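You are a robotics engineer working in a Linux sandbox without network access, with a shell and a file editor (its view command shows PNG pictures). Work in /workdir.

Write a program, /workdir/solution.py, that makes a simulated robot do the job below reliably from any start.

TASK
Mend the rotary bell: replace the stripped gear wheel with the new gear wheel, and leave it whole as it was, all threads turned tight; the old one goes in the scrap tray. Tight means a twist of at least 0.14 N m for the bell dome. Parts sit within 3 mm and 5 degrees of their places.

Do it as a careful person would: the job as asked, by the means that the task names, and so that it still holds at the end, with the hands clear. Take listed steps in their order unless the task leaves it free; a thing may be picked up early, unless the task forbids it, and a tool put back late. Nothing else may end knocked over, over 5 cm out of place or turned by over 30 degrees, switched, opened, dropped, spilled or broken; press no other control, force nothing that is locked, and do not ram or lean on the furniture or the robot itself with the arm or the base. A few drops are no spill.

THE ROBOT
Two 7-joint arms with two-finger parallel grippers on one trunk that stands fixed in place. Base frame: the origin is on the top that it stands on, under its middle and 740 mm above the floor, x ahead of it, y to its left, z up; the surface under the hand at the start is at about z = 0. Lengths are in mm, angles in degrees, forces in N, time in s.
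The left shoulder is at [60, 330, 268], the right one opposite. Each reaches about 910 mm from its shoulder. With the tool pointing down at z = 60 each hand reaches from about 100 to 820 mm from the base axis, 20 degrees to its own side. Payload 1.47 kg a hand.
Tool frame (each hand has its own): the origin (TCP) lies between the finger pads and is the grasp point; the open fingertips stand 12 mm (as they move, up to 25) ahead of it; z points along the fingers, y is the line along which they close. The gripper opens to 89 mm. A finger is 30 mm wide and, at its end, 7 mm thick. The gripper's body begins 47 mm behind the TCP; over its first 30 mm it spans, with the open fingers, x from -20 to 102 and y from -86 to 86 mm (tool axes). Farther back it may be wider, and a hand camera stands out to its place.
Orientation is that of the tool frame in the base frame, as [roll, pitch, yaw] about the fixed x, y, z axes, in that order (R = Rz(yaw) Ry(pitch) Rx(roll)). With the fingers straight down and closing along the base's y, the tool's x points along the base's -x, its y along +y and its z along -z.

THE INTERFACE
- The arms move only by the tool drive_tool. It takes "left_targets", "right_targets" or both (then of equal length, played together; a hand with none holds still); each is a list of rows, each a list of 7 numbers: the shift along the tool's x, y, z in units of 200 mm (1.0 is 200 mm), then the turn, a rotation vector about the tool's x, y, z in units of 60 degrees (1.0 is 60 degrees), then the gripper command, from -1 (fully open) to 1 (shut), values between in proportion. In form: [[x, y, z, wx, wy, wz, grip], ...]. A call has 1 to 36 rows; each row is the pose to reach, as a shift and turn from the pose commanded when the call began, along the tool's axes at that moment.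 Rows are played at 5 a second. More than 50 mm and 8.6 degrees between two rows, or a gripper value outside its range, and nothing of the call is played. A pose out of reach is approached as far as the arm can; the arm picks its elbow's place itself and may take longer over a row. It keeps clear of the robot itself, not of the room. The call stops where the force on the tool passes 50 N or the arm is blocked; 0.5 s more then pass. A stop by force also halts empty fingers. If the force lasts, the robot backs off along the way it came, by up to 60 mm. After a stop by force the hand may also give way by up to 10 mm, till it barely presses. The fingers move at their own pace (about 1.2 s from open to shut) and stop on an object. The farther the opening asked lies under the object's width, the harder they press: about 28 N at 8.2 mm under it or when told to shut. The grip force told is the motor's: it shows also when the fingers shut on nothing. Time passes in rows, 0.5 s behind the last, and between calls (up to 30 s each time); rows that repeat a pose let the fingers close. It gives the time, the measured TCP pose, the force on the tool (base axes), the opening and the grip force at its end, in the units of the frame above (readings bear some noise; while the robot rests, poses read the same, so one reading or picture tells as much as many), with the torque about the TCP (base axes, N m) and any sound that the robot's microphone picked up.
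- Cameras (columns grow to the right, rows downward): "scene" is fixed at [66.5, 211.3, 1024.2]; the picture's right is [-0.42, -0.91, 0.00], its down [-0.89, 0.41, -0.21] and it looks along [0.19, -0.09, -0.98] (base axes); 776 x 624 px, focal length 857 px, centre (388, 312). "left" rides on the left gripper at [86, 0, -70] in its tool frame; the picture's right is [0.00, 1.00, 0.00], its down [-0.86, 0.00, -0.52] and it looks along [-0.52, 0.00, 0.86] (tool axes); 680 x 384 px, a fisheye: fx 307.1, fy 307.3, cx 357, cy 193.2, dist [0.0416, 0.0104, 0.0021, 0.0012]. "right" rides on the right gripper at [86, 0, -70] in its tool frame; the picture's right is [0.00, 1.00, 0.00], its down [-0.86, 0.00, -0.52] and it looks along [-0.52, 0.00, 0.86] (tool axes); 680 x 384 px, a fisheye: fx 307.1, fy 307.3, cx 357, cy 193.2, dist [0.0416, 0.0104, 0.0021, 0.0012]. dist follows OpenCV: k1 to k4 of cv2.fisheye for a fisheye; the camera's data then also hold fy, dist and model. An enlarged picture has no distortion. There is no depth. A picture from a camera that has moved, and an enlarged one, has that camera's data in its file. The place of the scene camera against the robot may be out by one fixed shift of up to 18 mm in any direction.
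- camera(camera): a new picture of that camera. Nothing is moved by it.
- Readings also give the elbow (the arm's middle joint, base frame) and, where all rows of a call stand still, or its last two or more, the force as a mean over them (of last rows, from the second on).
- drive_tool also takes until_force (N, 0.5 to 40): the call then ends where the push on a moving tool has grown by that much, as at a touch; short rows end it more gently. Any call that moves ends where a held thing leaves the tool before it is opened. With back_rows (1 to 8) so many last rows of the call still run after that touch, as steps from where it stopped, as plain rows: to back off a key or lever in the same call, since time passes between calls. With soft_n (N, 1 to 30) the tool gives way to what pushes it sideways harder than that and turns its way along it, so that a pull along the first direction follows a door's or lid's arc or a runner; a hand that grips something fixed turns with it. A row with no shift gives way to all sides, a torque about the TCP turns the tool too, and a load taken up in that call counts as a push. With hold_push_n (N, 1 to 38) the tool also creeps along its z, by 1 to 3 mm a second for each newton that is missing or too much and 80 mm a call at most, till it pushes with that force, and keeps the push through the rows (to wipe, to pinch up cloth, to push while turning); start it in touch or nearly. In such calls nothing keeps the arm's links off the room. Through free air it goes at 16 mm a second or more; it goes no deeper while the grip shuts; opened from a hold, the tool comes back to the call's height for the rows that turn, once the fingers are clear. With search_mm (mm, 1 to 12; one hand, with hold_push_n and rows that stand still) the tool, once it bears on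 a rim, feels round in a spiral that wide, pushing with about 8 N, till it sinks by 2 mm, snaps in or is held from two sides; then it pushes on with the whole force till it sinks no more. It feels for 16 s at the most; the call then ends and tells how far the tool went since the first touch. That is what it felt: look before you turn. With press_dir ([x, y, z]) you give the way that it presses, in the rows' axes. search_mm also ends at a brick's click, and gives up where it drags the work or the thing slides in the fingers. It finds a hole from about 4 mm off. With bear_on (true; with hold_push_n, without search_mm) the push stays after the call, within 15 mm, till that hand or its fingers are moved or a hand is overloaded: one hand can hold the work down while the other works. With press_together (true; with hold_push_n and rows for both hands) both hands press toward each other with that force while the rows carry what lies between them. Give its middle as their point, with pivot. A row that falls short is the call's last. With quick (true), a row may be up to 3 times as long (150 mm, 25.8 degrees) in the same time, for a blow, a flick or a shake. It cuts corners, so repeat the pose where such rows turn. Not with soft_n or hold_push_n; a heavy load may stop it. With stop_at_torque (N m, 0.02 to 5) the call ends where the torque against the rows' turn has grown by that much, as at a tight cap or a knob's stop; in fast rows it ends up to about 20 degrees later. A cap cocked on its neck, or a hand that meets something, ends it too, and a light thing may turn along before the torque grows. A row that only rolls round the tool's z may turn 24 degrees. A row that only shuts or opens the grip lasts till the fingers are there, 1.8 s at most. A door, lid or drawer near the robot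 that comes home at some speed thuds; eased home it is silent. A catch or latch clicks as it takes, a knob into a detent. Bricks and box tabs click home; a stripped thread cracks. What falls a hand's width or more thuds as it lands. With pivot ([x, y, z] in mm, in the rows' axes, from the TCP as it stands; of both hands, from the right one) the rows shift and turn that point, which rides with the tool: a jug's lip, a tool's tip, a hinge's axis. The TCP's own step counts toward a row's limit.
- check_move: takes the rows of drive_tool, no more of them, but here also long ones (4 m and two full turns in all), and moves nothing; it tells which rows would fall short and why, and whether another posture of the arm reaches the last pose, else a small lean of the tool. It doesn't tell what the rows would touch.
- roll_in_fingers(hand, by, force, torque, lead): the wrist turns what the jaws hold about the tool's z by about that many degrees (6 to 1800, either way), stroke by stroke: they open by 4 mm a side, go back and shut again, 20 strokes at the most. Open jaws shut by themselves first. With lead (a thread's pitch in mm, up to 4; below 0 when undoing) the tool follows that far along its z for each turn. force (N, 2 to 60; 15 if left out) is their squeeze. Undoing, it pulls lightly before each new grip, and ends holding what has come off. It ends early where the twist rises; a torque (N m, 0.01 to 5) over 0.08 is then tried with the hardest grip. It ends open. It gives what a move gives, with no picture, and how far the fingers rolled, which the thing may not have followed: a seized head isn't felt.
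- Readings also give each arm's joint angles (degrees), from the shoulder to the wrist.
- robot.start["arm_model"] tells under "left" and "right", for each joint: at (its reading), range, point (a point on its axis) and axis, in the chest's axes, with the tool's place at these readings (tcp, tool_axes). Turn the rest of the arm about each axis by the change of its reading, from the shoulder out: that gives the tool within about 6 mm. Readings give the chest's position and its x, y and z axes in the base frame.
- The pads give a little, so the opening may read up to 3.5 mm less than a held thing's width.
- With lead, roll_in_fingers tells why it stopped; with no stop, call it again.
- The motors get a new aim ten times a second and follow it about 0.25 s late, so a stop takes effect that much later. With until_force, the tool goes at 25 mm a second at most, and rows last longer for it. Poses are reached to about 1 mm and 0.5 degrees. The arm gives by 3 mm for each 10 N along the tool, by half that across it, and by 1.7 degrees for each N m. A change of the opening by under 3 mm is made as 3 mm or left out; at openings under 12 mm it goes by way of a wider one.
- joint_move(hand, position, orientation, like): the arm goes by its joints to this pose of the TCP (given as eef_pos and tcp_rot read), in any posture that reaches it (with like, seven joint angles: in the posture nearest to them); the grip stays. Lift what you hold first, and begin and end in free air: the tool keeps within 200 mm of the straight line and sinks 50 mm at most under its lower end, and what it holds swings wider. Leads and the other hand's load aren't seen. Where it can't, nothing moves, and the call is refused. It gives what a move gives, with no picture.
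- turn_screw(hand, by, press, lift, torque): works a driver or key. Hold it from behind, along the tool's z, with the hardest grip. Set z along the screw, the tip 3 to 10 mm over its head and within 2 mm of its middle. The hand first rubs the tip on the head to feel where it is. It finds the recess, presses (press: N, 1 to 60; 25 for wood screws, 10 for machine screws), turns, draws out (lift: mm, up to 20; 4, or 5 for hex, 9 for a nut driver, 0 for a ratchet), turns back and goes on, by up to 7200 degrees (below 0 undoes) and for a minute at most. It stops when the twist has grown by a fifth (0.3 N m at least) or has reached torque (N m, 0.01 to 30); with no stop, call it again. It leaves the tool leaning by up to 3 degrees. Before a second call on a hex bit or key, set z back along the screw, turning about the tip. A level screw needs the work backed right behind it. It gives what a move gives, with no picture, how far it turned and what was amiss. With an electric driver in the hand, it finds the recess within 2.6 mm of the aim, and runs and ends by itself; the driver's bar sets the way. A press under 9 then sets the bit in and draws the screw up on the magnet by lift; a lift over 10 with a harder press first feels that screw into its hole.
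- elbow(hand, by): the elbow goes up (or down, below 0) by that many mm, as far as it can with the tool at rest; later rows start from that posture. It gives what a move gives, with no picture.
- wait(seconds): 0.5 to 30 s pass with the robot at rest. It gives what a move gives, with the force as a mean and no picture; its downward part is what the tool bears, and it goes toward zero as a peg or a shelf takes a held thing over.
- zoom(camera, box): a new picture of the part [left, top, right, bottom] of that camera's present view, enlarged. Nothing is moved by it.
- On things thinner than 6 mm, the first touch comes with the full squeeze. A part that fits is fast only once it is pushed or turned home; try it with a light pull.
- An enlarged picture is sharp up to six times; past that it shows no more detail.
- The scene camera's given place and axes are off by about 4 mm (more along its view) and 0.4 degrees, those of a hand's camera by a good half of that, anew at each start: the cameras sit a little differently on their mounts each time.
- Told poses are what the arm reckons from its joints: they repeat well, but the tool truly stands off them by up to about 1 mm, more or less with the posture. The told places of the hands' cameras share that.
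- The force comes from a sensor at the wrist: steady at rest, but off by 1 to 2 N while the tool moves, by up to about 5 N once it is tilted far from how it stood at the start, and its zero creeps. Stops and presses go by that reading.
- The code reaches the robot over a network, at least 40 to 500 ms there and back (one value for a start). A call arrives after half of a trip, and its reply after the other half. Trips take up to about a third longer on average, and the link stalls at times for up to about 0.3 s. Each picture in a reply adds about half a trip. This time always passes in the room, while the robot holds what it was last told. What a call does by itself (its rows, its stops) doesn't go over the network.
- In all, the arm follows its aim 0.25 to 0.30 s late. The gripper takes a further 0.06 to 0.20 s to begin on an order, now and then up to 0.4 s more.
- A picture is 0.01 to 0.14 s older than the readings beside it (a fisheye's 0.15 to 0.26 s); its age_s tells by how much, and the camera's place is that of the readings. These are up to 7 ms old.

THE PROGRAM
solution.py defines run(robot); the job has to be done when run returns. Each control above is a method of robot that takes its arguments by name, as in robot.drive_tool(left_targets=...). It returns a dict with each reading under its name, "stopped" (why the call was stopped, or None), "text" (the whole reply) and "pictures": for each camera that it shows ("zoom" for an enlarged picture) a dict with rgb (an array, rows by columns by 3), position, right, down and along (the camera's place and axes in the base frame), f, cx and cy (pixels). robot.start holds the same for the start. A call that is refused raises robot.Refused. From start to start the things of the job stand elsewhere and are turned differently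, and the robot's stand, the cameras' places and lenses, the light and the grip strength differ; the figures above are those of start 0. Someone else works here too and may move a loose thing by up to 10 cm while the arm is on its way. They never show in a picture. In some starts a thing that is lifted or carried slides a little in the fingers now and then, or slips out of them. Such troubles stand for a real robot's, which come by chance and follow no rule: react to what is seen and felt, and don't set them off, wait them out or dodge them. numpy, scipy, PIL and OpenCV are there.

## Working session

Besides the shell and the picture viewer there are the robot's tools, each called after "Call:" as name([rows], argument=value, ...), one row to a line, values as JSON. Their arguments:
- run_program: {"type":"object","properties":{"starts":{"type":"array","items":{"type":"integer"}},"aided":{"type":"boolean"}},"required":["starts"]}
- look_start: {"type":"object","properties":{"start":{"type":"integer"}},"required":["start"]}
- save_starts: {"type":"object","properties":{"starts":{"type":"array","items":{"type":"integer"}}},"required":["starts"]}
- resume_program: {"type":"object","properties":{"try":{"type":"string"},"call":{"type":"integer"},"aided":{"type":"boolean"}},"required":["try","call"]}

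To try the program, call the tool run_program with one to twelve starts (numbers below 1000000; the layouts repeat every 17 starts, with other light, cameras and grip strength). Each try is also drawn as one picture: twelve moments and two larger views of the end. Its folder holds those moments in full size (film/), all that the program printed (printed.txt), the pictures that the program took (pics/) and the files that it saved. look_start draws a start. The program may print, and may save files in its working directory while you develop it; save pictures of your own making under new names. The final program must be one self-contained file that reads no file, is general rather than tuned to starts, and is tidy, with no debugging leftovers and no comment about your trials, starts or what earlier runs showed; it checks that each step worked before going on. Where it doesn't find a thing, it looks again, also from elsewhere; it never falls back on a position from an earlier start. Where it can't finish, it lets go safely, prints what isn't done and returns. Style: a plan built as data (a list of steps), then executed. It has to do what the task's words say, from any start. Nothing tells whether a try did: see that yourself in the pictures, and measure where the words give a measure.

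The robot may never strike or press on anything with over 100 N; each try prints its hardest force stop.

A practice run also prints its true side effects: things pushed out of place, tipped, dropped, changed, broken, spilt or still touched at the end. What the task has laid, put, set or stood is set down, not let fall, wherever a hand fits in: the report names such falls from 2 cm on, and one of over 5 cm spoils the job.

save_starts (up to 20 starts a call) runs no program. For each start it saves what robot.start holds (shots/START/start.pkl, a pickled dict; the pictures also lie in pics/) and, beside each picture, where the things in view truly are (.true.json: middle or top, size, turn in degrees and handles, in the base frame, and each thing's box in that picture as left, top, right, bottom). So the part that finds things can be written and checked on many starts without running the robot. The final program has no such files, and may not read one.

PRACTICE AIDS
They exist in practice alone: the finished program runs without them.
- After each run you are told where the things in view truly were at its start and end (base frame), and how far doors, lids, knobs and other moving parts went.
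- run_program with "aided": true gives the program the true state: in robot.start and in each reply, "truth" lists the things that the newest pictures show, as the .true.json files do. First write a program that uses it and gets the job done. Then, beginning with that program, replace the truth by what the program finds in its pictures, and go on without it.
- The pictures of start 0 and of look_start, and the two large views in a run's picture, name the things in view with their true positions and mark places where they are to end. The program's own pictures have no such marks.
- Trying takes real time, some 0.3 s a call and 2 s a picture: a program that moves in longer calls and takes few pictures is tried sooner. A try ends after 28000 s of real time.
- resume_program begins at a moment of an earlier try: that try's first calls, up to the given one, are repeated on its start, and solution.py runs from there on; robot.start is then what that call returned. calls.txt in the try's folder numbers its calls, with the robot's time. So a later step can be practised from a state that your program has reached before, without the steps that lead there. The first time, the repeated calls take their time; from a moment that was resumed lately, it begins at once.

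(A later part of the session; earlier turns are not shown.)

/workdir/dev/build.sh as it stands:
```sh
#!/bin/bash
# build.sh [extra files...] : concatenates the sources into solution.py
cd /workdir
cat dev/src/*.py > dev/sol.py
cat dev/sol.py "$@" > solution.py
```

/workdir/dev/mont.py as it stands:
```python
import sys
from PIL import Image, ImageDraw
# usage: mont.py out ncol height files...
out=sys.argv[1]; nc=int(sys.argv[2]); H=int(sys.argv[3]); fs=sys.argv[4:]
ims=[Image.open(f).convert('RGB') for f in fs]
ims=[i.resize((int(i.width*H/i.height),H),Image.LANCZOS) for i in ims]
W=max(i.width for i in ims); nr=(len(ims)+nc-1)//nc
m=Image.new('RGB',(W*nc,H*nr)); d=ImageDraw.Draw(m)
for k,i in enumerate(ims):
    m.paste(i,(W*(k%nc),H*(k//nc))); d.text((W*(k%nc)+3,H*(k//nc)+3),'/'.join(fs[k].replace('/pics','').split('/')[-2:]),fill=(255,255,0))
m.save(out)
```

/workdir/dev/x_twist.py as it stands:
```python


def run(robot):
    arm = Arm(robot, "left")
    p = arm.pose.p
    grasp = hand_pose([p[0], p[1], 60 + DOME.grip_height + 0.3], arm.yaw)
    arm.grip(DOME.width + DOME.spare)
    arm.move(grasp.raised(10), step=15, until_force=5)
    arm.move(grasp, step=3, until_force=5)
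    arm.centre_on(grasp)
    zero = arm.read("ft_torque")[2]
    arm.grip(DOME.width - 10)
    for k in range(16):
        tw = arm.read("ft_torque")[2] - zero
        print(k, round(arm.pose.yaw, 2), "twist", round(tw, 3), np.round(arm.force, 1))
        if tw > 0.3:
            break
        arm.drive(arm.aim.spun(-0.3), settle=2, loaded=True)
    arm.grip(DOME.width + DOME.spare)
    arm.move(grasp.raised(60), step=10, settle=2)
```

View /tmp/works.png

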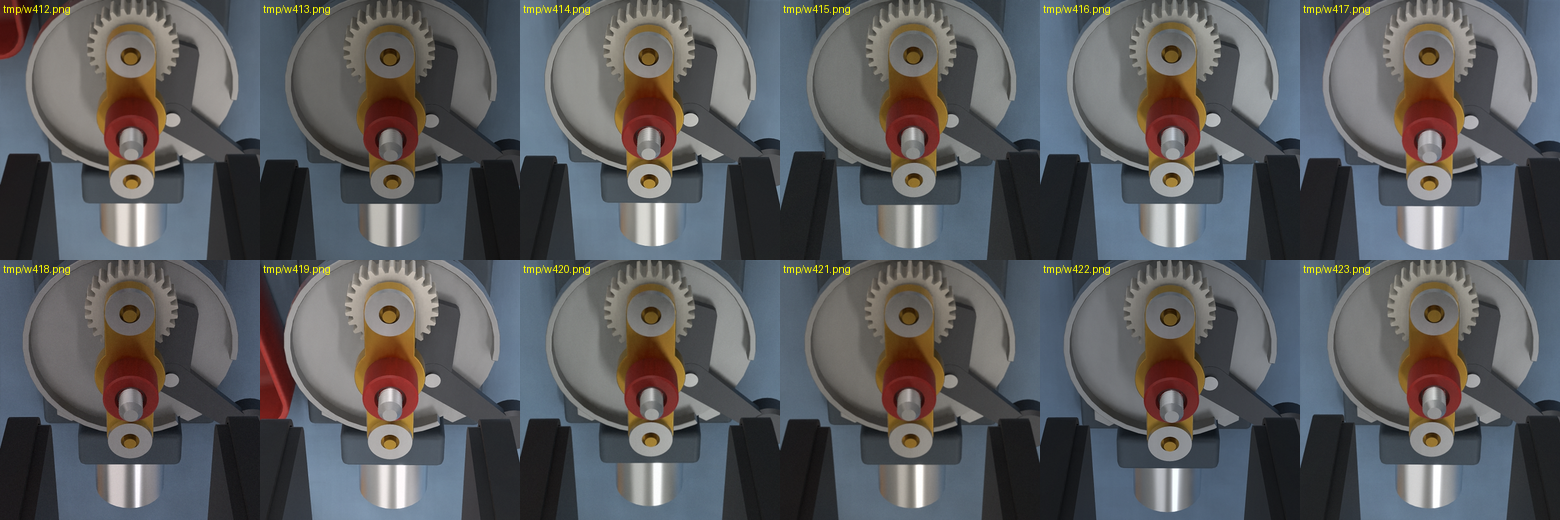

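View /tmp/m416.png

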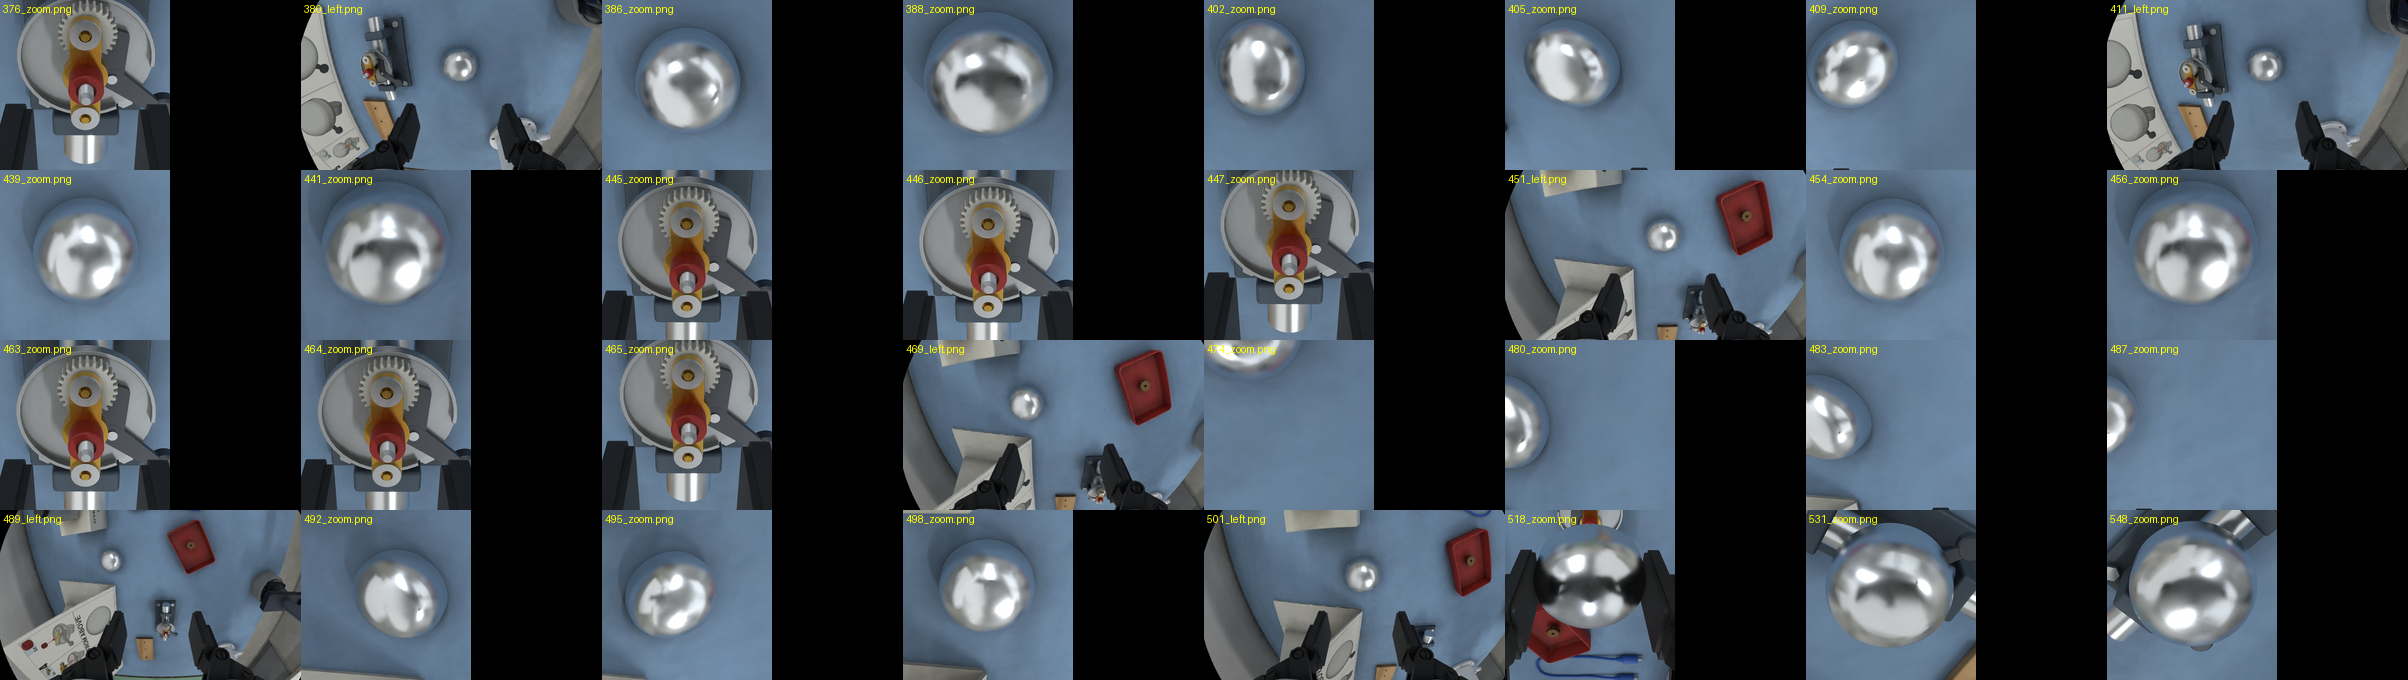

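Call:
run_program(starts=[424,425,426,427,428,429,430,431,432,433,434,435], aided=false)

```text
start 424: the program ran to its end; ended at 699 s after 366 calls; force stops 0; side effects: none; picture: runs/059_start424/film.png
truly, at the start (base frame, mm): new gear wheel middle [181.0, 42.0, 6.0], turned -90.0 degrees; bell dome middle [268.0, 70.0, 74.0], turned -90.0 degrees; bell scrap top [315.0, -65.0, 4.0], turned -144.0 degrees; bell parts board middle [338.0, 240.0, 10.0], turned -90.0 degrees; bell leaflet middle [543.0, 98.0, 133.0], turned -85.0 degrees; thumb lever middle [246.0, 86.0, 56.0], turned to -0.0 degrees (shut 0.0, open 24.0); scrap tray middle [315.0, -65.0, 13.0], turned -144.0 degrees; blue plug middle [337.0, -238.0, 6.0], turned 90.0 degrees; blue plug middle [337.0, -302.0, 6.0], turned 90.0 degrees; blue lead middle [238.0, -270.0, 3.0]; black plug middle [337.0, -348.0, 6.0], turned 90.0 degrees
truly, at the end (base frame, mm): new gear wheel middle [268.0, 55.0, 61.0], turned -62.0 degrees; bell striker middle [268.0, 70.0, 64.0], turned -90.0 degrees; retaining collar middle [268.0, 70.0, 75.0], turned -84.0 degrees; bell dome middle [268.0, 70.0, 74.0], turned 44.0 degrees; stripped gear wheel middle [316.0, -66.0, 10.0], turned -80.0 degrees; bell scrap top [315.0, -65.0, 4.0], turned -144.0 degrees; thumb lever middle [246.0, 86.0, 56.0], turned to -0.0 degrees (shut 0.0, open 24.0); scrap tray middle [315.0, -65.0, 13.0], turned -144.0 degrees; bell parts board middle [339.0, 240.0, 10.0], turned -90.0 degrees; bell leaflet middle [543.0, 98.0, 133.0], turned -85.0 degrees; white plug middle [337.0, -457.0, 6.0], turned 90.0 degrees; black plug middle [337.0, -412.0, 6.0], turned 90.0 degrees; black lead middle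 [237.0, -380.0, 3.0]; black plug middle [337.0, -348.0, 6.0], turned 90.0 degrees; blue plug middle [337.0, -302.0, 6.0], turned 90.0 degrees; blue plug middle [337.0, -238.0, 6.0], turned 90.0 degrees
truly, parts that move: thumb lever turns from 0 (shut) to 24 (open) degrees: -0 at the start, -0 to -0 on the way, -0 at the end
The bell is mended.

start 425: the program ran to its end; ended at 586 s after 364 calls; force stops 0; side effects: none; picture: runs/059_start425/film.png
truly, at the start (base frame, mm): new gear wheel middle [189.0, 12.0, 6.0], turned -35.0 degrees; bell dome middle [318.0, 120.0, 74.0], turned -90.0 degrees; bell scrap top [278.0, -78.0, 4.0], turned 83.0 degrees; thumb lever middle [296.0, 136.0, 56.0], turned to -0.0 degrees (shut 0.0, open 24.0); scrap tray middle [278.0, -78.0, 13.0], turned 83.0 degrees; blue plug middle [387.0, -188.0, 6.0], turned 90.0 degrees; bell parts board middle [388.0, 290.0, 10.0], turned -90.0 degrees; bell leaflet middle [584.0, 202.0, 133.0], turned -100.0 degrees; blue plug middle [387.0, -252.0, 6.0], turned 90.0 degrees; blue lead middle [288.0, -220.0, 3.0]; black plug middle [387.0, -298.0, 6.0], turned 90.0 degrees; black lead middle [287.0, -330.0, 3.0]; black plug middle [387.0, -362.0, 6.0], turned 90.0 degrees
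truly, at the end (base frame, mm): new gear wheel middle [318.0, 106.0, 61.0], turned -34.0 degrees; bell striker middle [318.0, 120.0, 64.0], turned -90.0 degrees; retaining collar middle [318.0, 120.0, 75.0], turned -90.0 degrees; bell dome middle [318.0, 120.0, 74.0], turned 59.0 degrees; stripped gear wheel middle [279.0, -80.0, 10.0], turned -25.0 degrees; bell scrap top [278.0, -78.0, 4.0], turned 83.0 degrees; thumb lever middle [296.0, 136.0, 56.0], turned to -0.0 degrees (shut 0.0, open 24.0); bell parts board middle [388.0, 289.0, 10.0], turned -90.0 degrees; scrap tray middle [278.0, -78.0, 13.0], turned 83.0 degrees; bell leaflet middle [584.0, 202.0, 133.0], turned -100.0 degrees; white plug middle [387.0, -407.0, 6.0], turned 90.0 degrees; black lead middle [287.0, -330.0, 3.0]; black plug middle [387.0, -362.0, 6.0], turned 90.0 degrees; blue plug middle [387.0, -188.0, 6.0], turned 90.0 degrees; black plug middle [387.0, -298.0, 6.0], turned 90.0 degrees; blue lead middle [288.0, -220.0, 3.0]
truly, parts that move: thumb lever turns from 0 (shut) to 24 (open) degrees: -0 at the start, -0 to -0 on the way, -0 at the end
The bell is mended.

start 426: the program ran to its end; ended at 582 s after 370 calls; force stops 0; side effects: none; picture: runs/059_start426/film.png
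truly, at the start (base frame, mm): new gear wheel middle [408.0, 33.0, 6.0], turned -35.0 degrees; bell dome middle [318.0, 170.0, 74.0], turned -90.0 degrees; bell scrap top [207.0, 149.0, 4.0], turned 43.0 degrees; bell parts board middle [388.0, 340.0, 10.0], turned -90.0 degrees; blue plug middle [387.0, -138.0, 6.0], turned 90.0 degrees; thumb lever middle [296.0, 186.0, 56.0], turned to -0.0 degrees (shut 0.0, open 24.0); blue plug middle [387.0, -202.0, 6.0], turned 90.0 degrees; bell leaflet middle [605.0, 294.0, 133.0], turned -90.0 degrees; black plug middle [387.0, -248.0, 6.0], turned 90.0 degrees; blue lead middle [288.0, -170.0, 3.0]; pedal ball race middle [328.0, 700.0, 23.0], turned -90.0 degrees; pedal ball race middle [265.0, 693.0, 23.0], turned -90.0 degrees; black plug middle [387.0, -312.0, 6.0], turned 90.0 degrees; scrap tray middle [207.0, 149.0, 13.0], turned 43.0 degrees
truly, at the end (base frame, mm): new gear wheel middle [318.0, 156.0, 61.0], turned -35.0 degrees; bell striker middle [318.0, 170.0, 64.0], turned -90.0 degrees; retaining collar middle [318.0, 170.0, 75.0], turned -90.0 degrees; bell dome middle [318.0, 170.0, 74.0], turned 46.0 degrees; stripped gear wheel middle [209.0, 142.0, 10.0], turned -65.0 degrees; bell scrap top [207.0, 149.0, 4.0], turned 43.0 degrees; thumb lever middle [296.0, 186.0, 56.0], turned to -0.0 degrees (shut 0.0, open 24.0); scrap tray middle [207.0, 149.0, 13.0], turned 43.0 degrees; bell parts board middle [388.0, 339.0, 10.0], turned -90.0 degrees; bell leaflet middle [605.0, 294.0, 133.0], turned -90.0 degrees; white plug middle [387.0, -357.0, 6.0], turned 90.0 degrees; blue plug middle [387.0, -138.0, 6.0], turned 90.0 degrees; black lead middle [287.0, -280.0, 3.0]; black plug middle [387.0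, -312.0, 6.0], turned 90.0 degrees; blue lead middle [288.0, -170.0, 3.0]; black plug middle [387.0, -248.0, 6.0], turned 90.0 degrees
truly, parts that move: thumb lever turns from 0 (shut) to 24 (open) degrees: -0 at the start, -0 to -0 on the way, -0 at the end
The bell is mended.

start 427: the program ran to its end; ended at 644 s after 382 calls; force stops 0; side effects: none; picture: runs/059_start427/film.png
truly, at the start (base frame, mm): new gear wheel middle [184.0, 115.0, 6.0], turned -156.0 degrees; bell dome middle [318.0, 170.0, 74.0], turned -90.0 degrees; bell scrap top [205.0, 33.0, 4.0], turned 166.0 degrees; bell leaflet middle [577.0, 280.0, 133.0], turned -81.0 degrees; bell parts board middle [388.0, 340.0, 10.0], turned -90.0 degrees; blue plug middle [387.0, -138.0, 6.0], turned 90.0 degrees; thumb lever middle [296.0, 186.0, 56.0], turned to -0.0 degrees (shut 0.0, open 24.0); pedal ball race middle [328.0, 700.0, 23.0], turned -90.0 degrees; blue plug middle [387.0, -202.0, 6.0], turned 90.0 degrees; pedal ball race middle [265.0, 693.0, 23.0], turned -90.0 degrees; blue lead middle [288.0, -170.0, 3.0]; black plug middle [387.0, -248.0, 6.0], turned 90.0 degrees; pedal reflector middle [328.0, 770.0, 40.0], turned -90.0 degrees; scrap tray middle [205.0, 33.0, 13.0], turned 166.0 degrees
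truly, at the end (base frame, mm): new gear wheel middle [318.0, 155.0, 61.0], turned -146.0 degrees; bell striker middle [318.0, 170.0, 64.0], turned -90.0 degrees; retaining collar middle [318.0, 170.0, 75.0], turned -110.0 degrees; bell dome middle [318.0, 170.0, 74.0], turned 41.0 degrees; stripped gear wheel middle [206.0, 31.0, 10.0], turned -90.0 degrees; bell scrap top [205.0, 33.0, 4.0], turned 166.0 degrees; thumb lever middle [296.0, 186.0, 56.0], turned to -0.0 degrees (shut 0.0, open 24.0); scrap tray middle [205.0, 33.0, 13.0], turned 166.0 degrees; bell parts board middle [389.0, 340.0, 10.0], turned -91.0 degrees; bell leaflet middle [577.0, 280.0, 133.0], turned -81.0 degrees; white plug middle [387.0, -357.0, 6.0], turned 90.0 degrees; blue plug middle [387.0, -138.0, 6.0], turned 90.0 degrees; black lead middle [287.0, -280.0, 3.0]; black plug middle [387.0, -312.0, 6.0], turned 90.0 degrees; blue lead middle [288.0, -170.0, 3.0]; black plug middle [387.0, -248.0, 6.0], turned 90.0 degrees
truly, parts that move: thumb lever turns from 0 (shut) to 24 (open) degrees: -0 at the start, -0 to -0 on the way, -0 at the end
The bell is mended.

start 428: the program ran to its end; ended at 638 s after 394 calls; force stops 0; side effects: none; picture: runs/059_start428/film.png
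truly, at the start (base frame, mm): new gear wheel middle [103.0, -21.0, 6.0], turned 50.0 degrees; bell dome middle [268.0, 70.0, 74.0], turned -90.0 degrees; bell scrap top [328.0, -100.0, 4.0], turned -90.0 degrees; bell parts board middle [338.0, 240.0, 10.0], turned -90.0 degrees; bell leaflet middle [551.0, 98.0, 133.0], turned -88.0 degrees; scrap tray middle [328.0, -100.0, 13.0], turned -90.0 degrees; thumb lever middle [246.0, 86.0, 56.0], turned to -0.0 degrees (shut 0.0, open 24.0); blue plug middle [337.0, -238.0, 6.0], turned 90.0 degrees; blue plug middle [337.0, -302.0, 6.0], turned 90.0 degrees; blue lead middle [238.0, -270.0, 3.0]; black plug middle [337.0, -348.0, 6.0], turned 90.0 degrees; black plug middle [337.0, -412.0, 6.0], turned 90.0 degrees; black lead middle [237.0, -380.0, 3.0]
truly, at the end (base frame, mm): new gear wheel middle [268.0, 55.0, 61.0], turned -7.0 degrees; bell striker middle [268.0, 70.0, 64.0], turned -90.0 degrees; retaining collar middle [268.0, 70.0, 75.0], turned -89.0 degrees; bell dome middle [268.0, 70.0, 74.0], turned 47.0 degrees; stripped gear wheel middle [328.0, -100.0, 10.0], turned -20.0 degrees; bell scrap top [328.0, -100.0, 4.0], turned -90.0 degrees; thumb lever middle [246.0, 86.0, 56.0], turned to -0.0 degrees (shut 0.0, open 24.0); scrap tray middle [328.0, -100.0, 13.0], turned -90.0 degrees; bell parts board middle [338.0, 238.0, 10.0], turned -90.0 degrees; bell leaflet middle [551.0, 98.0, 133.0], turned -88.0 degrees; white plug middle [337.0, -457.0, 6.0], turned 90.0 degrees; black plug middle [337.0, -412.0, 6.0], turned 90.0 degrees; black lead middle [237.0, -380.0, 3.0]; black plug middle [337.0, -348.0, 6.0], turned 90.0 degrees; blue plug middle [337.0, -302.0, 6.0], turned 90.0 degrees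; blue plug middle [337.0, -238.0, 6.0], turned 90.0 degrees
truly, parts that move: thumb lever turns from 0 (shut) to 24 (open) degrees: -0 at the start, -0 to -0 on the way, -0 at the end
The bell is mended.

start 429: the program ran to its end; ended at 759 s after 402 calls; force stops 0; side effects: none; picture: runs/059_start429/film.png
truly, at the start (base frame, mm): new gear wheel middle [224.0, 11.0, 6.0], turned -27.0 degrees; bell dome middle [318.0, 20.0, 74.0], turned -90.0 degrees; bell scrap top [393.0, -22.0, 4.0], turned -85.0 degrees; thumb lever middle [296.0, 36.0, 56.0], turned to -0.0 degrees (shut 0.0, open 24.0); scrap tray middle [393.0, -22.0, 13.0], turned -85.0 degrees; blue plug middle [387.0, -288.0, 6.0], turned 90.0 degrees; bell parts board middle [388.0, 190.0, 10.0], turned -90.0 degrees; bell leaflet middle [577.0, 123.0, 133.0], turned -92.0 degrees; blue lead middle [288.0, -320.0, 3.0]; blue plug middle [387.0, -352.0, 6.0], turned 90.0 degrees; black plug middle [387.0, -398.0, 6.0], turned 90.0 degrees
truly, at the end (base frame, mm): bell dome middle [318.0, 20.0, 74.0], turned 44.0 degrees; stripped gear wheel middle [393.0, -22.0, 10.0], turned -155.0 degrees; bell scrap top [393.0, -22.0, 4.0], turned -85.0 degrees; thumb lever middle [296.0, 36.0, 56.0], turned to -0.0 degrees (shut 0.0, open 24.0); scrap tray middle [393.0, -22.0, 13.0], turned -85.0 degrees; bell parts board middle [389.0, 189.0, 10.0], turned -90.0 degrees; bell leaflet middle [577.0, 123.0, 133.0], turned -92.0 degrees; black lead middle [287.0, -430.0, 3.0]; white plug middle [387.0, -507.0, 6.0], turned 90.0 degrees; black plug middle [387.0, -462.0, 6.0], turned 90.0 degrees; black plug middle [387.0, -398.0, 6.0], turned 90.0 degrees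; blue lead middle [288.0, -320.0, 3.0]; blue plug middle [387.0, -352.0, 6.0], turned 90.0 degrees; blue plug middle [387.0, -288.0, 6.0], turned 90.0 degrees
truly, parts that move: thumb lever turns from 0 (shut) to 24 (open) degrees: -0 at the start, -0 to -0 on the way, -0 at the end
The bell is mended.

start 430: the program ran to its end; ended at 549 s after 364 calls; force stops 0; side effects: none; picture: runs/059_start430/film.png
truly, at the start (base frame, mm): new gear wheel middle [340.0, -18.0, 6.0], turned 114.0 degrees; bell dome middle [268.0, 70.0, 74.0], turned -90.0 degrees; bell scrap top [213.0, -90.0, 4.0], turned 144.0 degrees; bell leaflet middle [546.0, 29.0, 133.0], turned -93.0 degrees; bell parts board middle [338.0, 240.0, 10.0], turned -90.0 degrees; thumb lever middle [246.0, 86.0, 56.0], turned to -0.0 degrees (shut 0.0, open 24.0); blue plug middle [337.0, -238.0, 6.0], turned 90.0 degrees; scrap tray middle [213.0, -90.0, 13.0], turned 144.0 degrees; blue plug middle [337.0, -302.0, 6.0], turned 90.0 degrees; blue lead middle [238.0, -270.0, 3.0]; black plug middle [337.0, -348.0, 6.0], turned 90.0 degrees
truly, at the end (base frame, mm): bell dome middle [268.0, 70.0, 74.0], turned 38.0 degrees; stripped gear wheel middle [213.0, -92.0, 10.0], turned -105.0 degrees; bell scrap top [213.0, -90.0, 4.0], turned 144.0 degrees; thumb lever middle [246.0, 86.0, 56.0], turned to -0.0 degrees (shut 0.0, open 24.0); scrap tray middle [213.0, -90.0, 13.0], turned 144.0 degrees; bell parts board middle [339.0, 240.0, 10.0], turned -90.0 degrees; bell leaflet middle [546.0, 29.0, 133.0], turned -93.0 degrees; white plug middle [337.0, -457.0, 6.0], turned 90.0 degrees; black plug middle [337.0, -412.0, 6.0], turned 90.0 degrees; black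 lead middle [238.0, -380.0, 3.0]; black plug middle [337.0, -348.0, 6.0], turned 90.0 degrees; blue plug middle [337.0, -302.0, 6.0], turned 90.0 degrees; blue plug middle [337.0, -238.0, 6.0], turned 90.0 degrees; blue lead middle [238.0, -270.0, 3.0]
truly, parts that move: thumb lever turns from 0 (shut) to 24 (open) degrees: -0 at the start, -0 to -0 on the way, -0 at the end
The bell is mended.

start 431: the program ran to its end; ended at 579 s after 381 calls; force stops 0; side effects: none; picture: runs/059_start431/film.png
truly, at the start (base frame, mm): new gear wheel middle [265.0, -40.0, 6.0], turned 26.0 degrees; bell dome middle [268.0, 170.0, 74.0], turned -90.0 degrees; bell scrap top [145.0, -14.0, 4.0], turned -96.0 degrees; bell leaflet middle [554.0, 225.0, 133.0], turned -88.0 degrees; blue plug middle [337.0, -138.0, 6.0], turned 90.0 degrees; thumb lever middle [246.0, 186.0, 56.0], turned to -0.0 degrees (shut 0.0, open 24.0); bell parts board middle [338.0, 340.0, 10.0], turned -90.0 degrees; blue plug middle [337.0, -202.0, 6.0], turned 90.0 degrees; black plug middle [337.0, -248.0, 6.0], turned 90.0 degrees; blue lead middle [238.0, -170.0, 3.0]; scrap tray middle [145.0, -14.0, 13.0], turned -96.0 degrees; pedal ball race middle [278.0, 700.0, 23.0], turned -90.0 degrees; pedal ball race middle [215.0, 693.0, 23.0], turned -90.0 degrees
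truly, at the end (base frame, mm): bell dome middle [268.0, 170.0, 74.0], turned 45.0 degrees; stripped gear wheel middle [147.0, -15.0, 10.0], turned -48.0 degrees; bell scrap top [145.0, -14.0, 4.0], turned -96.0 degrees; thumb lever middle [246.0, 186.0, 56.0], turned to -0.0 degrees (shut 0.0, open 24.0); bell parts board middle [338.0, 340.0, 10.0], turned -90.0 degrees; scrap tray middle [145.0, -14.0, 13.0], turned -96.0 degrees; bell leaflet middle [554.0, 225.0, 133.0], turned -88.0 degrees; white plug middle [337.0, -357.0, 6.0], turned 90.0 degrees; black plug middle [337.0, -312.0, 6.0], turned 90.0 degrees; blue plug middle [337.0, -138.0, 6.0], turned 90.0 degrees; black lead middle [238.0, -280.0, 3.0]; blue lead middle [238.0, -170.0, 3.0]; black plug middle [337.0, -248.0, 6.0], turned 90.0 degrees
truly, parts that move: thumb lever turns from 0 (shut) to 24 (open) degrees: -0 at the start, -0 to -0 on the way, -0 at the end
The bell is mended.

start 432: the program ran to its end; ended at 731 s after 364 calls; force stops 0; side effects: none; picture: runs/059_start432/film.png
truly, at the start (base frame, mm): new gear wheel middle [376.0, -73.0, 6.0], turned 9.0 degrees; bell dome middle [318.0, 20.0, 74.0], turned -90.0 degrees; bell scrap top [187.0, -157.0, 4.0], turned 50.0 degrees; thumb lever middle [296.0, 36.0, 56.0], turned to -0.0 degrees (shut 0.0, open 24.0); bell leaflet middle [550.0, 69.0, 133.0], turned -93.0 degrees; bell parts board middle [388.0, 190.0, 10.0], turned -90.0 degrees; blue plug middle [387.0, -288.0, 6.0], turned 90.0 degrees; scrap tray middle [187.0, -157.0, 13.0], turned 50.0 degrees; blue lead middle [288.0, -320.0, 3.0]; blue plug middle [387.0, -352.0, 6.0], turned 90.0 degrees; black plug middle [387.0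, -398.0, 6.0], turned 90.0 degrees; black lead middle [288.0, -430.0, 3.0]; black plug middle [387.0, -462.0, 6.0], turned 90.0 degrees
truly, at the end (base frame, mm): new gear wheel middle [318.0, 5.0, 61.0], turned -21.0 degrees; bell striker middle [318.0, 20.0, 64.0], turned -90.0 degrees; retaining collar middle [318.0, 20.0, 75.0], turned -90.0 degrees; bell dome middle [318.0, 20.0, 74.0], turned 41.0 degrees; stripped gear wheel middle [186.0, -158.0, 10.0], turned -60.0 degrees; bell scrap top [187.0, -157.0, 4.0], turned 50.0 degrees; thumb lever middle [296.0, 36.0, 56.0], turned to -0.0 degrees (shut 0.0, open 24.0); bell leaflet middle [550.0, 69.0, 133.0], turned -93.0 degrees; bell parts board middle [387.0, 188.0, 10.0], turned -90.0 degrees; scrap tray middle [187.0, -157.0, 13.0], turned 50.0 degrees; black lead middle [288.0, -430.0, 3.0]; white plug middle [387.0, -507.0, 6.0], turned 90.0 degrees; black plug middle [387.0, -462.0, 6.0], turned 90.0 degrees; black plug middle [387.0, -398.0, 6.0], turned 90.0 degrees; blue lead middle [288.0, -320.0, 3.0]; blue plug middle [387.0, -352.0, 6.0], turned 90.0 degrees
truly, parts that move: thumb lever turns from 0 (shut) to 24 (open) degrees: -0 at the start, -0 to -0 on the way, -0 at the end
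The bell is mended.

start 433: the program ran to its end; ended at 642 s after 374 calls; force stops 0; side effects: none; picture: runs/059_start433/film.png
truly, at the start (base frame, mm): new gear wheel middle [218.0, 23.0, 6.0], turned 6.0 degrees; bell dome middle [318.0, 120.0, 74.0], turned -90.0 degrees; bell scrap top [261.0, -98.0, 4.0], turned -61.0 degrees; bell leaflet middle [576.0, 208.0, 133.0], turned -96.0 degrees; thumb lever middle [296.0, 136.0, 56.0], turned to -0.0 degrees (shut 0.0, open 24.0); bell parts board middle [388.0, 290.0, 10.0], turned -90.0 degrees; blue plug middle [387.0, -188.0, 6.0], turned 90.0 degrees; blue plug middle [387.0, -252.0, 6.0], turned 90.0 degrees; scrap tray middle [261.0, -98.0, 13.0], turned -61.0 degrees; blue lead middle [288.0, -220.0, 3.0]; black plug middle [387.0, -298.0, 6.0], turned 90.0 degrees
truly, at the end (base frame, mm): new gear wheel middle [318.0, 105.0, 61.0], turned 7.0 degrees; bell striker middle [318.0, 120.0, 64.0], turned -89.0 degrees; retaining collar middle [318.0, 120.0, 75.0], turned -90.0 degrees; bell dome middle [318.0, 120.0, 74.0], turned 45.0 degrees; stripped gear wheel middle [264.0, -104.0, 10.0], turned -130.0 degrees; bell scrap top [261.0, -98.0, 4.0], turned -61.0 degrees; thumb lever middle [296.0, 136.0, 56.0], turned to -0.0 degrees (shut 0.0, open 24.0); bell parts board middle [389.0, 290.0, 10.0], turned -90.0 degrees; bell leaflet middle [576.0, 208.0, 133.0], turned -96.0 degrees; scrap tray middle [261.0, -98.0, 13.0], turned -61.0 degrees; white plug middle [387.0, -407.0, 6.0], turned 90.0 degrees; black lead middle [288.0, -330.0, 3.0]; black plug middle [387.0, -362.0, 6.0], turned 90.0 degrees; blue plug middle [387.0, -188.0, 6.0], turned 90.0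 degrees; black plug middle [387.0, -298.0, 6.0], turned 90.0 degrees; blue lead middle [288.0, -220.0, 3.0]
truly, parts that move: thumb lever turns from 0 (shut) to 24 (open) degrees: -0 at the start, -0 to -0 on the way, -0 at the end
The bell is mended.

start 434: the program ran to its end; ended at 573 s after 367 calls; force stops 0; side effects: none; picture: runs/059_start434/film.png
truly, at the start (base frame, mm): new gear wheel middle [330.0, -8.0, 6.0], turned 180.0 degrees; bell dome middle [318.0, 120.0, 74.0], turned -90.0 degrees; bell scrap top [409.0, 97.0, 4.0], turned 92.0 degrees; blue plug middle [387.0, -188.0, 6.0], turned 90.0 degrees; bell parts board middle [388.0, 290.0, 10.0], turned -90.0 degrees; thumb lever middle [296.0, 136.0, 56.0], turned to -0.0 degrees (shut 0.0, open 24.0); scrap tray middle [409.0, 97.0, 13.0], turned 92.0 degrees; blue plug middle [387.0, -252.0, 6.0], turned 90.0 degrees; blue lead middle [288.0, -220.0, 3.0]; bell leaflet middle [613.0, 100.0, 133.0], turned -89.0 degrees; black plug middle [387.0, -298.0, 6.0], turned 90.0 degrees; pedal ball race middle [328.0, 650.0, 23.0], turned -90.0 degrees; black lead middle [287.0, -330.0, 3.0]; pedal ball race middle [265.0, 643.0, 23.0], turned -90.0 degrees; black plug middle [387.0, -362.0, 6.0], turned 90.0 degrees; pedal reflector middle [328.0, 720.0, 40.0], turned -90.0 degrees
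truly, at the end (base frame, mm): new gear wheel middle [318.0, 105.0, 61.0], turned 173.0 degrees; bell striker middle [318.0, 120.0, 64.0], turned -90.0 degrees; retaining collar middle [318.0, 120.0, 75.0], turned -91.0 degrees; bell dome middle [318.0, 120.0, 74.0], turned 42.0 degrees; stripped gear wheel middle [408.0, 97.0, 10.0], turned 170.0 degrees; bell scrap top [409.0, 97.0, 4.0], turned 91.0 degrees; thumb lever middle [296.0, 136.0, 56.0], turned to -0.0 degrees (shut 0.0, open 24.0); scrap tray middle [409.0, 97.0, 13.0], turned 91.0 degrees; bell parts board middle [389.0, 289.0, 10.0], turned -90.0 degrees; bell leaflet middle [613.0, 100.0, 133.0], turned -89.0 degrees; white plug middle [387.0, -407.0, 6.0], turned 90.0 degrees; black lead middle [287.0, -330.0, 3.0]; black plug middle [387.0, -362.0, 6.0], turned 90.0 degrees; blue plug middle [387.0, -188.0, 6.0], turned 90.0 degrees; black plug middle [387.0, -298.0, 6.0], turned 90.0 degrees; blue lead middle [288.0, -220.0, 3.0]
truly, parts that move: thumb lever turns from 0 (shut) to 24 (open) degrees: -0 at the start, -0 to -0 on the way, -0 at the end
The bell is mended.

start 435: the program ran to its end; ended at 686 s after 419 calls; force stops 0; side effects: none; picture: runs/059_start435/film.png
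truly, at the start (base frame, mm): new gear wheel middle [166.0, 13.0, 6.0], turned -169.0 degrees; bell dome middle [268.0, 120.0, 74.0], turned -90.0 degrees; bell scrap top [331.0, -14.0, 4.0], turned -32.0 degrees; bell leaflet middle [556.0, 148.0, 133.0], turned -95.0 degrees; scrap tray middle [331.0, -14.0, 13.0], turned -32.0 degrees; blue plug middle [337.0, -188.0, 6.0], turned 90.0 degrees; bell parts board middle [338.0, 290.0, 10.0], turned -90.0 degrees; thumb lever middle [246.0, 136.0, 56.0], turned to -0.0 degrees (shut 0.0, open 24.0); blue plug middle [337.0, -252.0, 6.0], turned 90.0 degrees; blue lead middle [238.0, -220.0, 3.0]; black plug middle [337.0, -298.0, 6.0], turned 90.0 degrees; black plug middle [337.0, -362.0, 6.0], turned 90.0 degrees; black lead middle [238.0, -330.0, 3.0]
truly, at the end (base frame, mm): new gear wheel middle [268.0, 105.0, 61.0], turned -159.0 degrees; bell striker middle [268.0, 120.0, 64.0], turned -90.0 degrees; retaining collar middle [268.0, 120.0, 75.0], turned -88.0 degrees; bell dome middle [268.0, 120.0, 74.0], turned 46.0 degrees; stripped gear wheel middle [331.0, -15.0, 10.0], turned -131.0 degrees; bell scrap top [331.0, -14.0, 4.0], turned -32.0 degrees; thumb lever middle [246.0, 136.0, 56.0], turned to -0.0 degrees (shut 0.0, open 24.0); scrap tray middle [331.0, -14.0, 13.0], turned -32.0 degrees; bell parts board middle [339.0, 289.0, 10.0], turned -90.0 degrees; bell leaflet middle [556.0, 148.0, 133.0], turned -95.0 degrees; white plug middle [337.0, -407.0, 6.0], turned 90.0 degrees; black plug middle [337.0, -362.0, 6.0], turned 90.0 degrees; black lead middle [238.0, -330.0, 3.0]; black plug middle [337.0, -298.0, 6.0], turned 90.0 degrees; blue plug middle [337.0, -188.0, 6.0], turned 90.0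 degrees; blue lead middle [238.0, -220.0, 3.0]
truly, parts that move: thumb lever turns from 0 (shut) to 24 (open) degrees: -0 at the start, -0 to -0 on the way, -0 at the end
The bell is mended.
```

```bash
cd /workdir && python3 - <<'EOF'
import glob, subprocess
import numpy as np
from PIL import Image
files=[]
for d in sorted(glob.glob('runs/059_start*')):
    best=None
    for f in sorted(glob.glob(d+'/pics/*_zoom.png')):
        a=np.asarray(Image.open(f).convert('RGB')).astype(int)
        r,g,b=a[...,0],a[...,1],a[...,2]
        red=((r>1.8*g)&(r>1.6*b)&(r>50)).mean(); brass=((r>1.15*g)&(g>1.7*b)&(r>90)).mean()
        if 0.008<red<0.12 and brass>0.015: best=f
    im=Image.open(best); n=f'/tmp/w{d[-3:]}.png'; im.save(n); files.append(n)
subprocess.run(['python3','dev/mont.py','/tmp/works.png','6','260',*files])
EOF
tail -14 runs/059_start425/calls.txt; dev/build.sh dev/x_twist.py
```

```text
351 506.1 s drive_tool
352 507.3 s drive_tool
353 510.1 s drive_tool
354 511.6 s drive_tool
355 574.0 s roll_in_fingers
356 575.1 s drive_tool
357 576.1 s drive_tool
358 577.2 s drive_tool
359 578.6 s drive_tool
360 579.9 s drive_tool
361 581.1 s drive_tool
362 583.6 s drive_tool
363 583.7 s zoom
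364 585.8 s drive_tool
```

View /tmp/works.png

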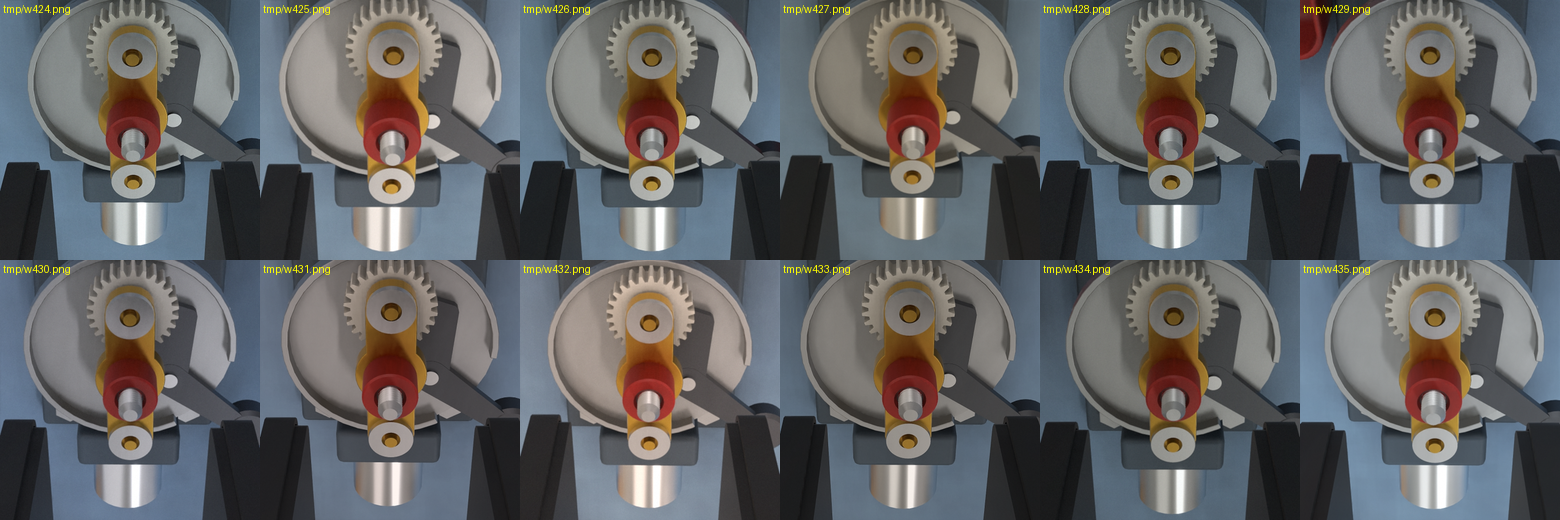

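Call:
resume_program(try="059_start425", call=364)

```text
start 425: the program ran to its end; ended at 624 s after 25 calls; force stops 0; side effects: none; picture: runs/060_start425/film.png
truly, at the start (base frame, mm): new gear wheel middle [189.0, 12.0, 6.0], turned -35.0 degrees; bell dome middle [318.0, 120.0, 74.0], turned -90.0 degrees; bell scrap top [278.0, -78.0, 4.0], turned 83.0 degrees; thumb lever middle [296.0, 136.0, 56.0], turned to -0.0 degrees (shut 0.0, open 24.0); scrap tray middle [278.0, -78.0, 13.0], turned 83.0 degrees; blue plug middle [387.0, -188.0, 6.0], turned 90.0 degrees; bell parts board middle [388.0, 290.0, 10.0], turned -90.0 degrees; bell leaflet middle [584.0, 202.0, 133.0], turned -100.0 degrees; blue plug middle [387.0, -252.0, 6.0], turned 90.0 degrees; blue lead middle [288.0, -220.0, 3.0]; black plug middle [387.0, -298.0, 6.0], turned 90.0 degrees; black lead middle [287.0, -330.0, 3.0]; black plug middle [387.0, -362.0, 6.0], turned 90.0 degrees
truly, at the end (base frame, mm): new gear wheel middle [318.0, 106.0, 61.0], turned -34.0 degrees; bell dome middle [318.0, 120.0, 74.0], turned 55.0 degrees; stripped gear wheel middle [279.0, -80.0, 10.0], turned -25.0 degrees; bell scrap top [278.0, -78.0, 4.0], turned 83.0 degrees; thumb lever middle [296.0, 136.0, 56.0], turned to -0.0 degrees (shut 0.0, open 24.0); bell parts board middle [388.0, 289.0, 10.0], turned -90.0 degrees; scrap tray middle [278.0, -78.0, 13.0], turned 83.0 degrees; bell leaflet middle [584.0, 202.0, 133.0], turned -100.0 degrees; blue plug middle [387.0, -188.0, 6.0], turned 90.0 degrees; blue lead middle [288.0, -220.0, 3.0]; white plug middle [387.0, -407.0, 6.0], turned 90.0 degrees; black lead middle [287.0, -330.0, 3.0]; black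 plug middle [387.0, -362.0, 6.0], turned 90.0 degrees; blue plug middle [387.0, -252.0, 6.0], turned 90.0 degrees; black plug middle [387.0, -298.0, 6.0], turned 90.0 degrees
truly, parts that move: thumb lever turns from 0 (shut) to 24 (open) degrees: -0 at the start, -0 to -0 on the way, -0 at the end
0 -42.2 twist 0.01 [1.8 2.2 0.6]
1 -42.2 twist 0.18 [ 2.8  2.3 -0.1]
2 -42.2 twist 0.19 [ 2.7  2.2 -0.2]
3 -42.7 twist 0.24 [ 2.8  2.1 -0.1]
4 -42.7 twist 0.23 [ 2.8  2.  -0.1]
5 -43.2 twist 0.22 [ 2.7  2.  -0.2]
6 -43.7 twist 0.24 [ 2.6  1.7 -0.1]
7 -43.7 twist 0.24 [ 2.7  1.9 -0.1]
8 -44.2 twist 0.24 [2.7 2.  0. ]
9 -44.3 twist 0.24 [ 2.8  2.1 -0.1]
10 -44.8 twist 0.21 [ 2.5  1.9 -0.2]
11 -44.8 twist 0.25 [ 2.5  1.9 -0.1]
12 -45.3 twist 0.24 [2.8 2.  0. ]
13 -45.8 twist 0.23 [2.6 1.9 0. ]
14 -45.8 twist 0.24 [ 2.6  1.8 -0.1]
15 -46.3 twist 0.23 [ 2.5  2.1 -0.1]
```

```bash
cd /workdir && dev/build.sh && cmp solution.py dev/old/final_v9.py && cmp solution.py runs/059_start425/solution.py && echo restored
```

```text
restored
```

```bash
cd /workdir && python3 -m py_compile solution.py && grep -nE "open\(|imread|imwrite|pickle|truth|\.json|print\(|start [0-9]|trial|debug" solution.py; grep -c "^def run" solution.py; for d in runs/055_start400 runs/058_start412 runs/059_start435; do cmp solution.py $d/solution.py && echo "same as $d"; done; cat runs/05[589]_start*/printed.txt | sort | uniq -c | cut -c1-130; grep -l slipped runs/05[589]_start*/printed.txt | wc -l
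```

```text
1768:            print(f"{step.words}: {trouble}")
1779:    print("Not done: " + "; ".join(step.words for step in undone) if undone else "The bell is mended.")
1
same as runs/055_start400
same as runs/058_start412
same as runs/059_start435
     36 The bell is mended.
      2 fit the new gear wheel: the part slipped out of the fingers
      3 put the collar back: the part slipped out of the fingers
      3 put the collar on its peg: the part slipped out of the fingers
      1 put the striker on its peg: the part slipped out of the fingers
      2 snap the collar home: the collar did not snap, so it is taken to be upside down
      1 snap the collar home: the part slipped out of the fingers
      1 start the dome on its thread: the hand did not get to [401. -61.  30.]: stopped in row 7 (left hand): the force on the too
      1 start the dome on its thread: the part slipped out of the fingers
      1 unscrew the dome and set it aside: the fingers did not close on the bell dome
5
```

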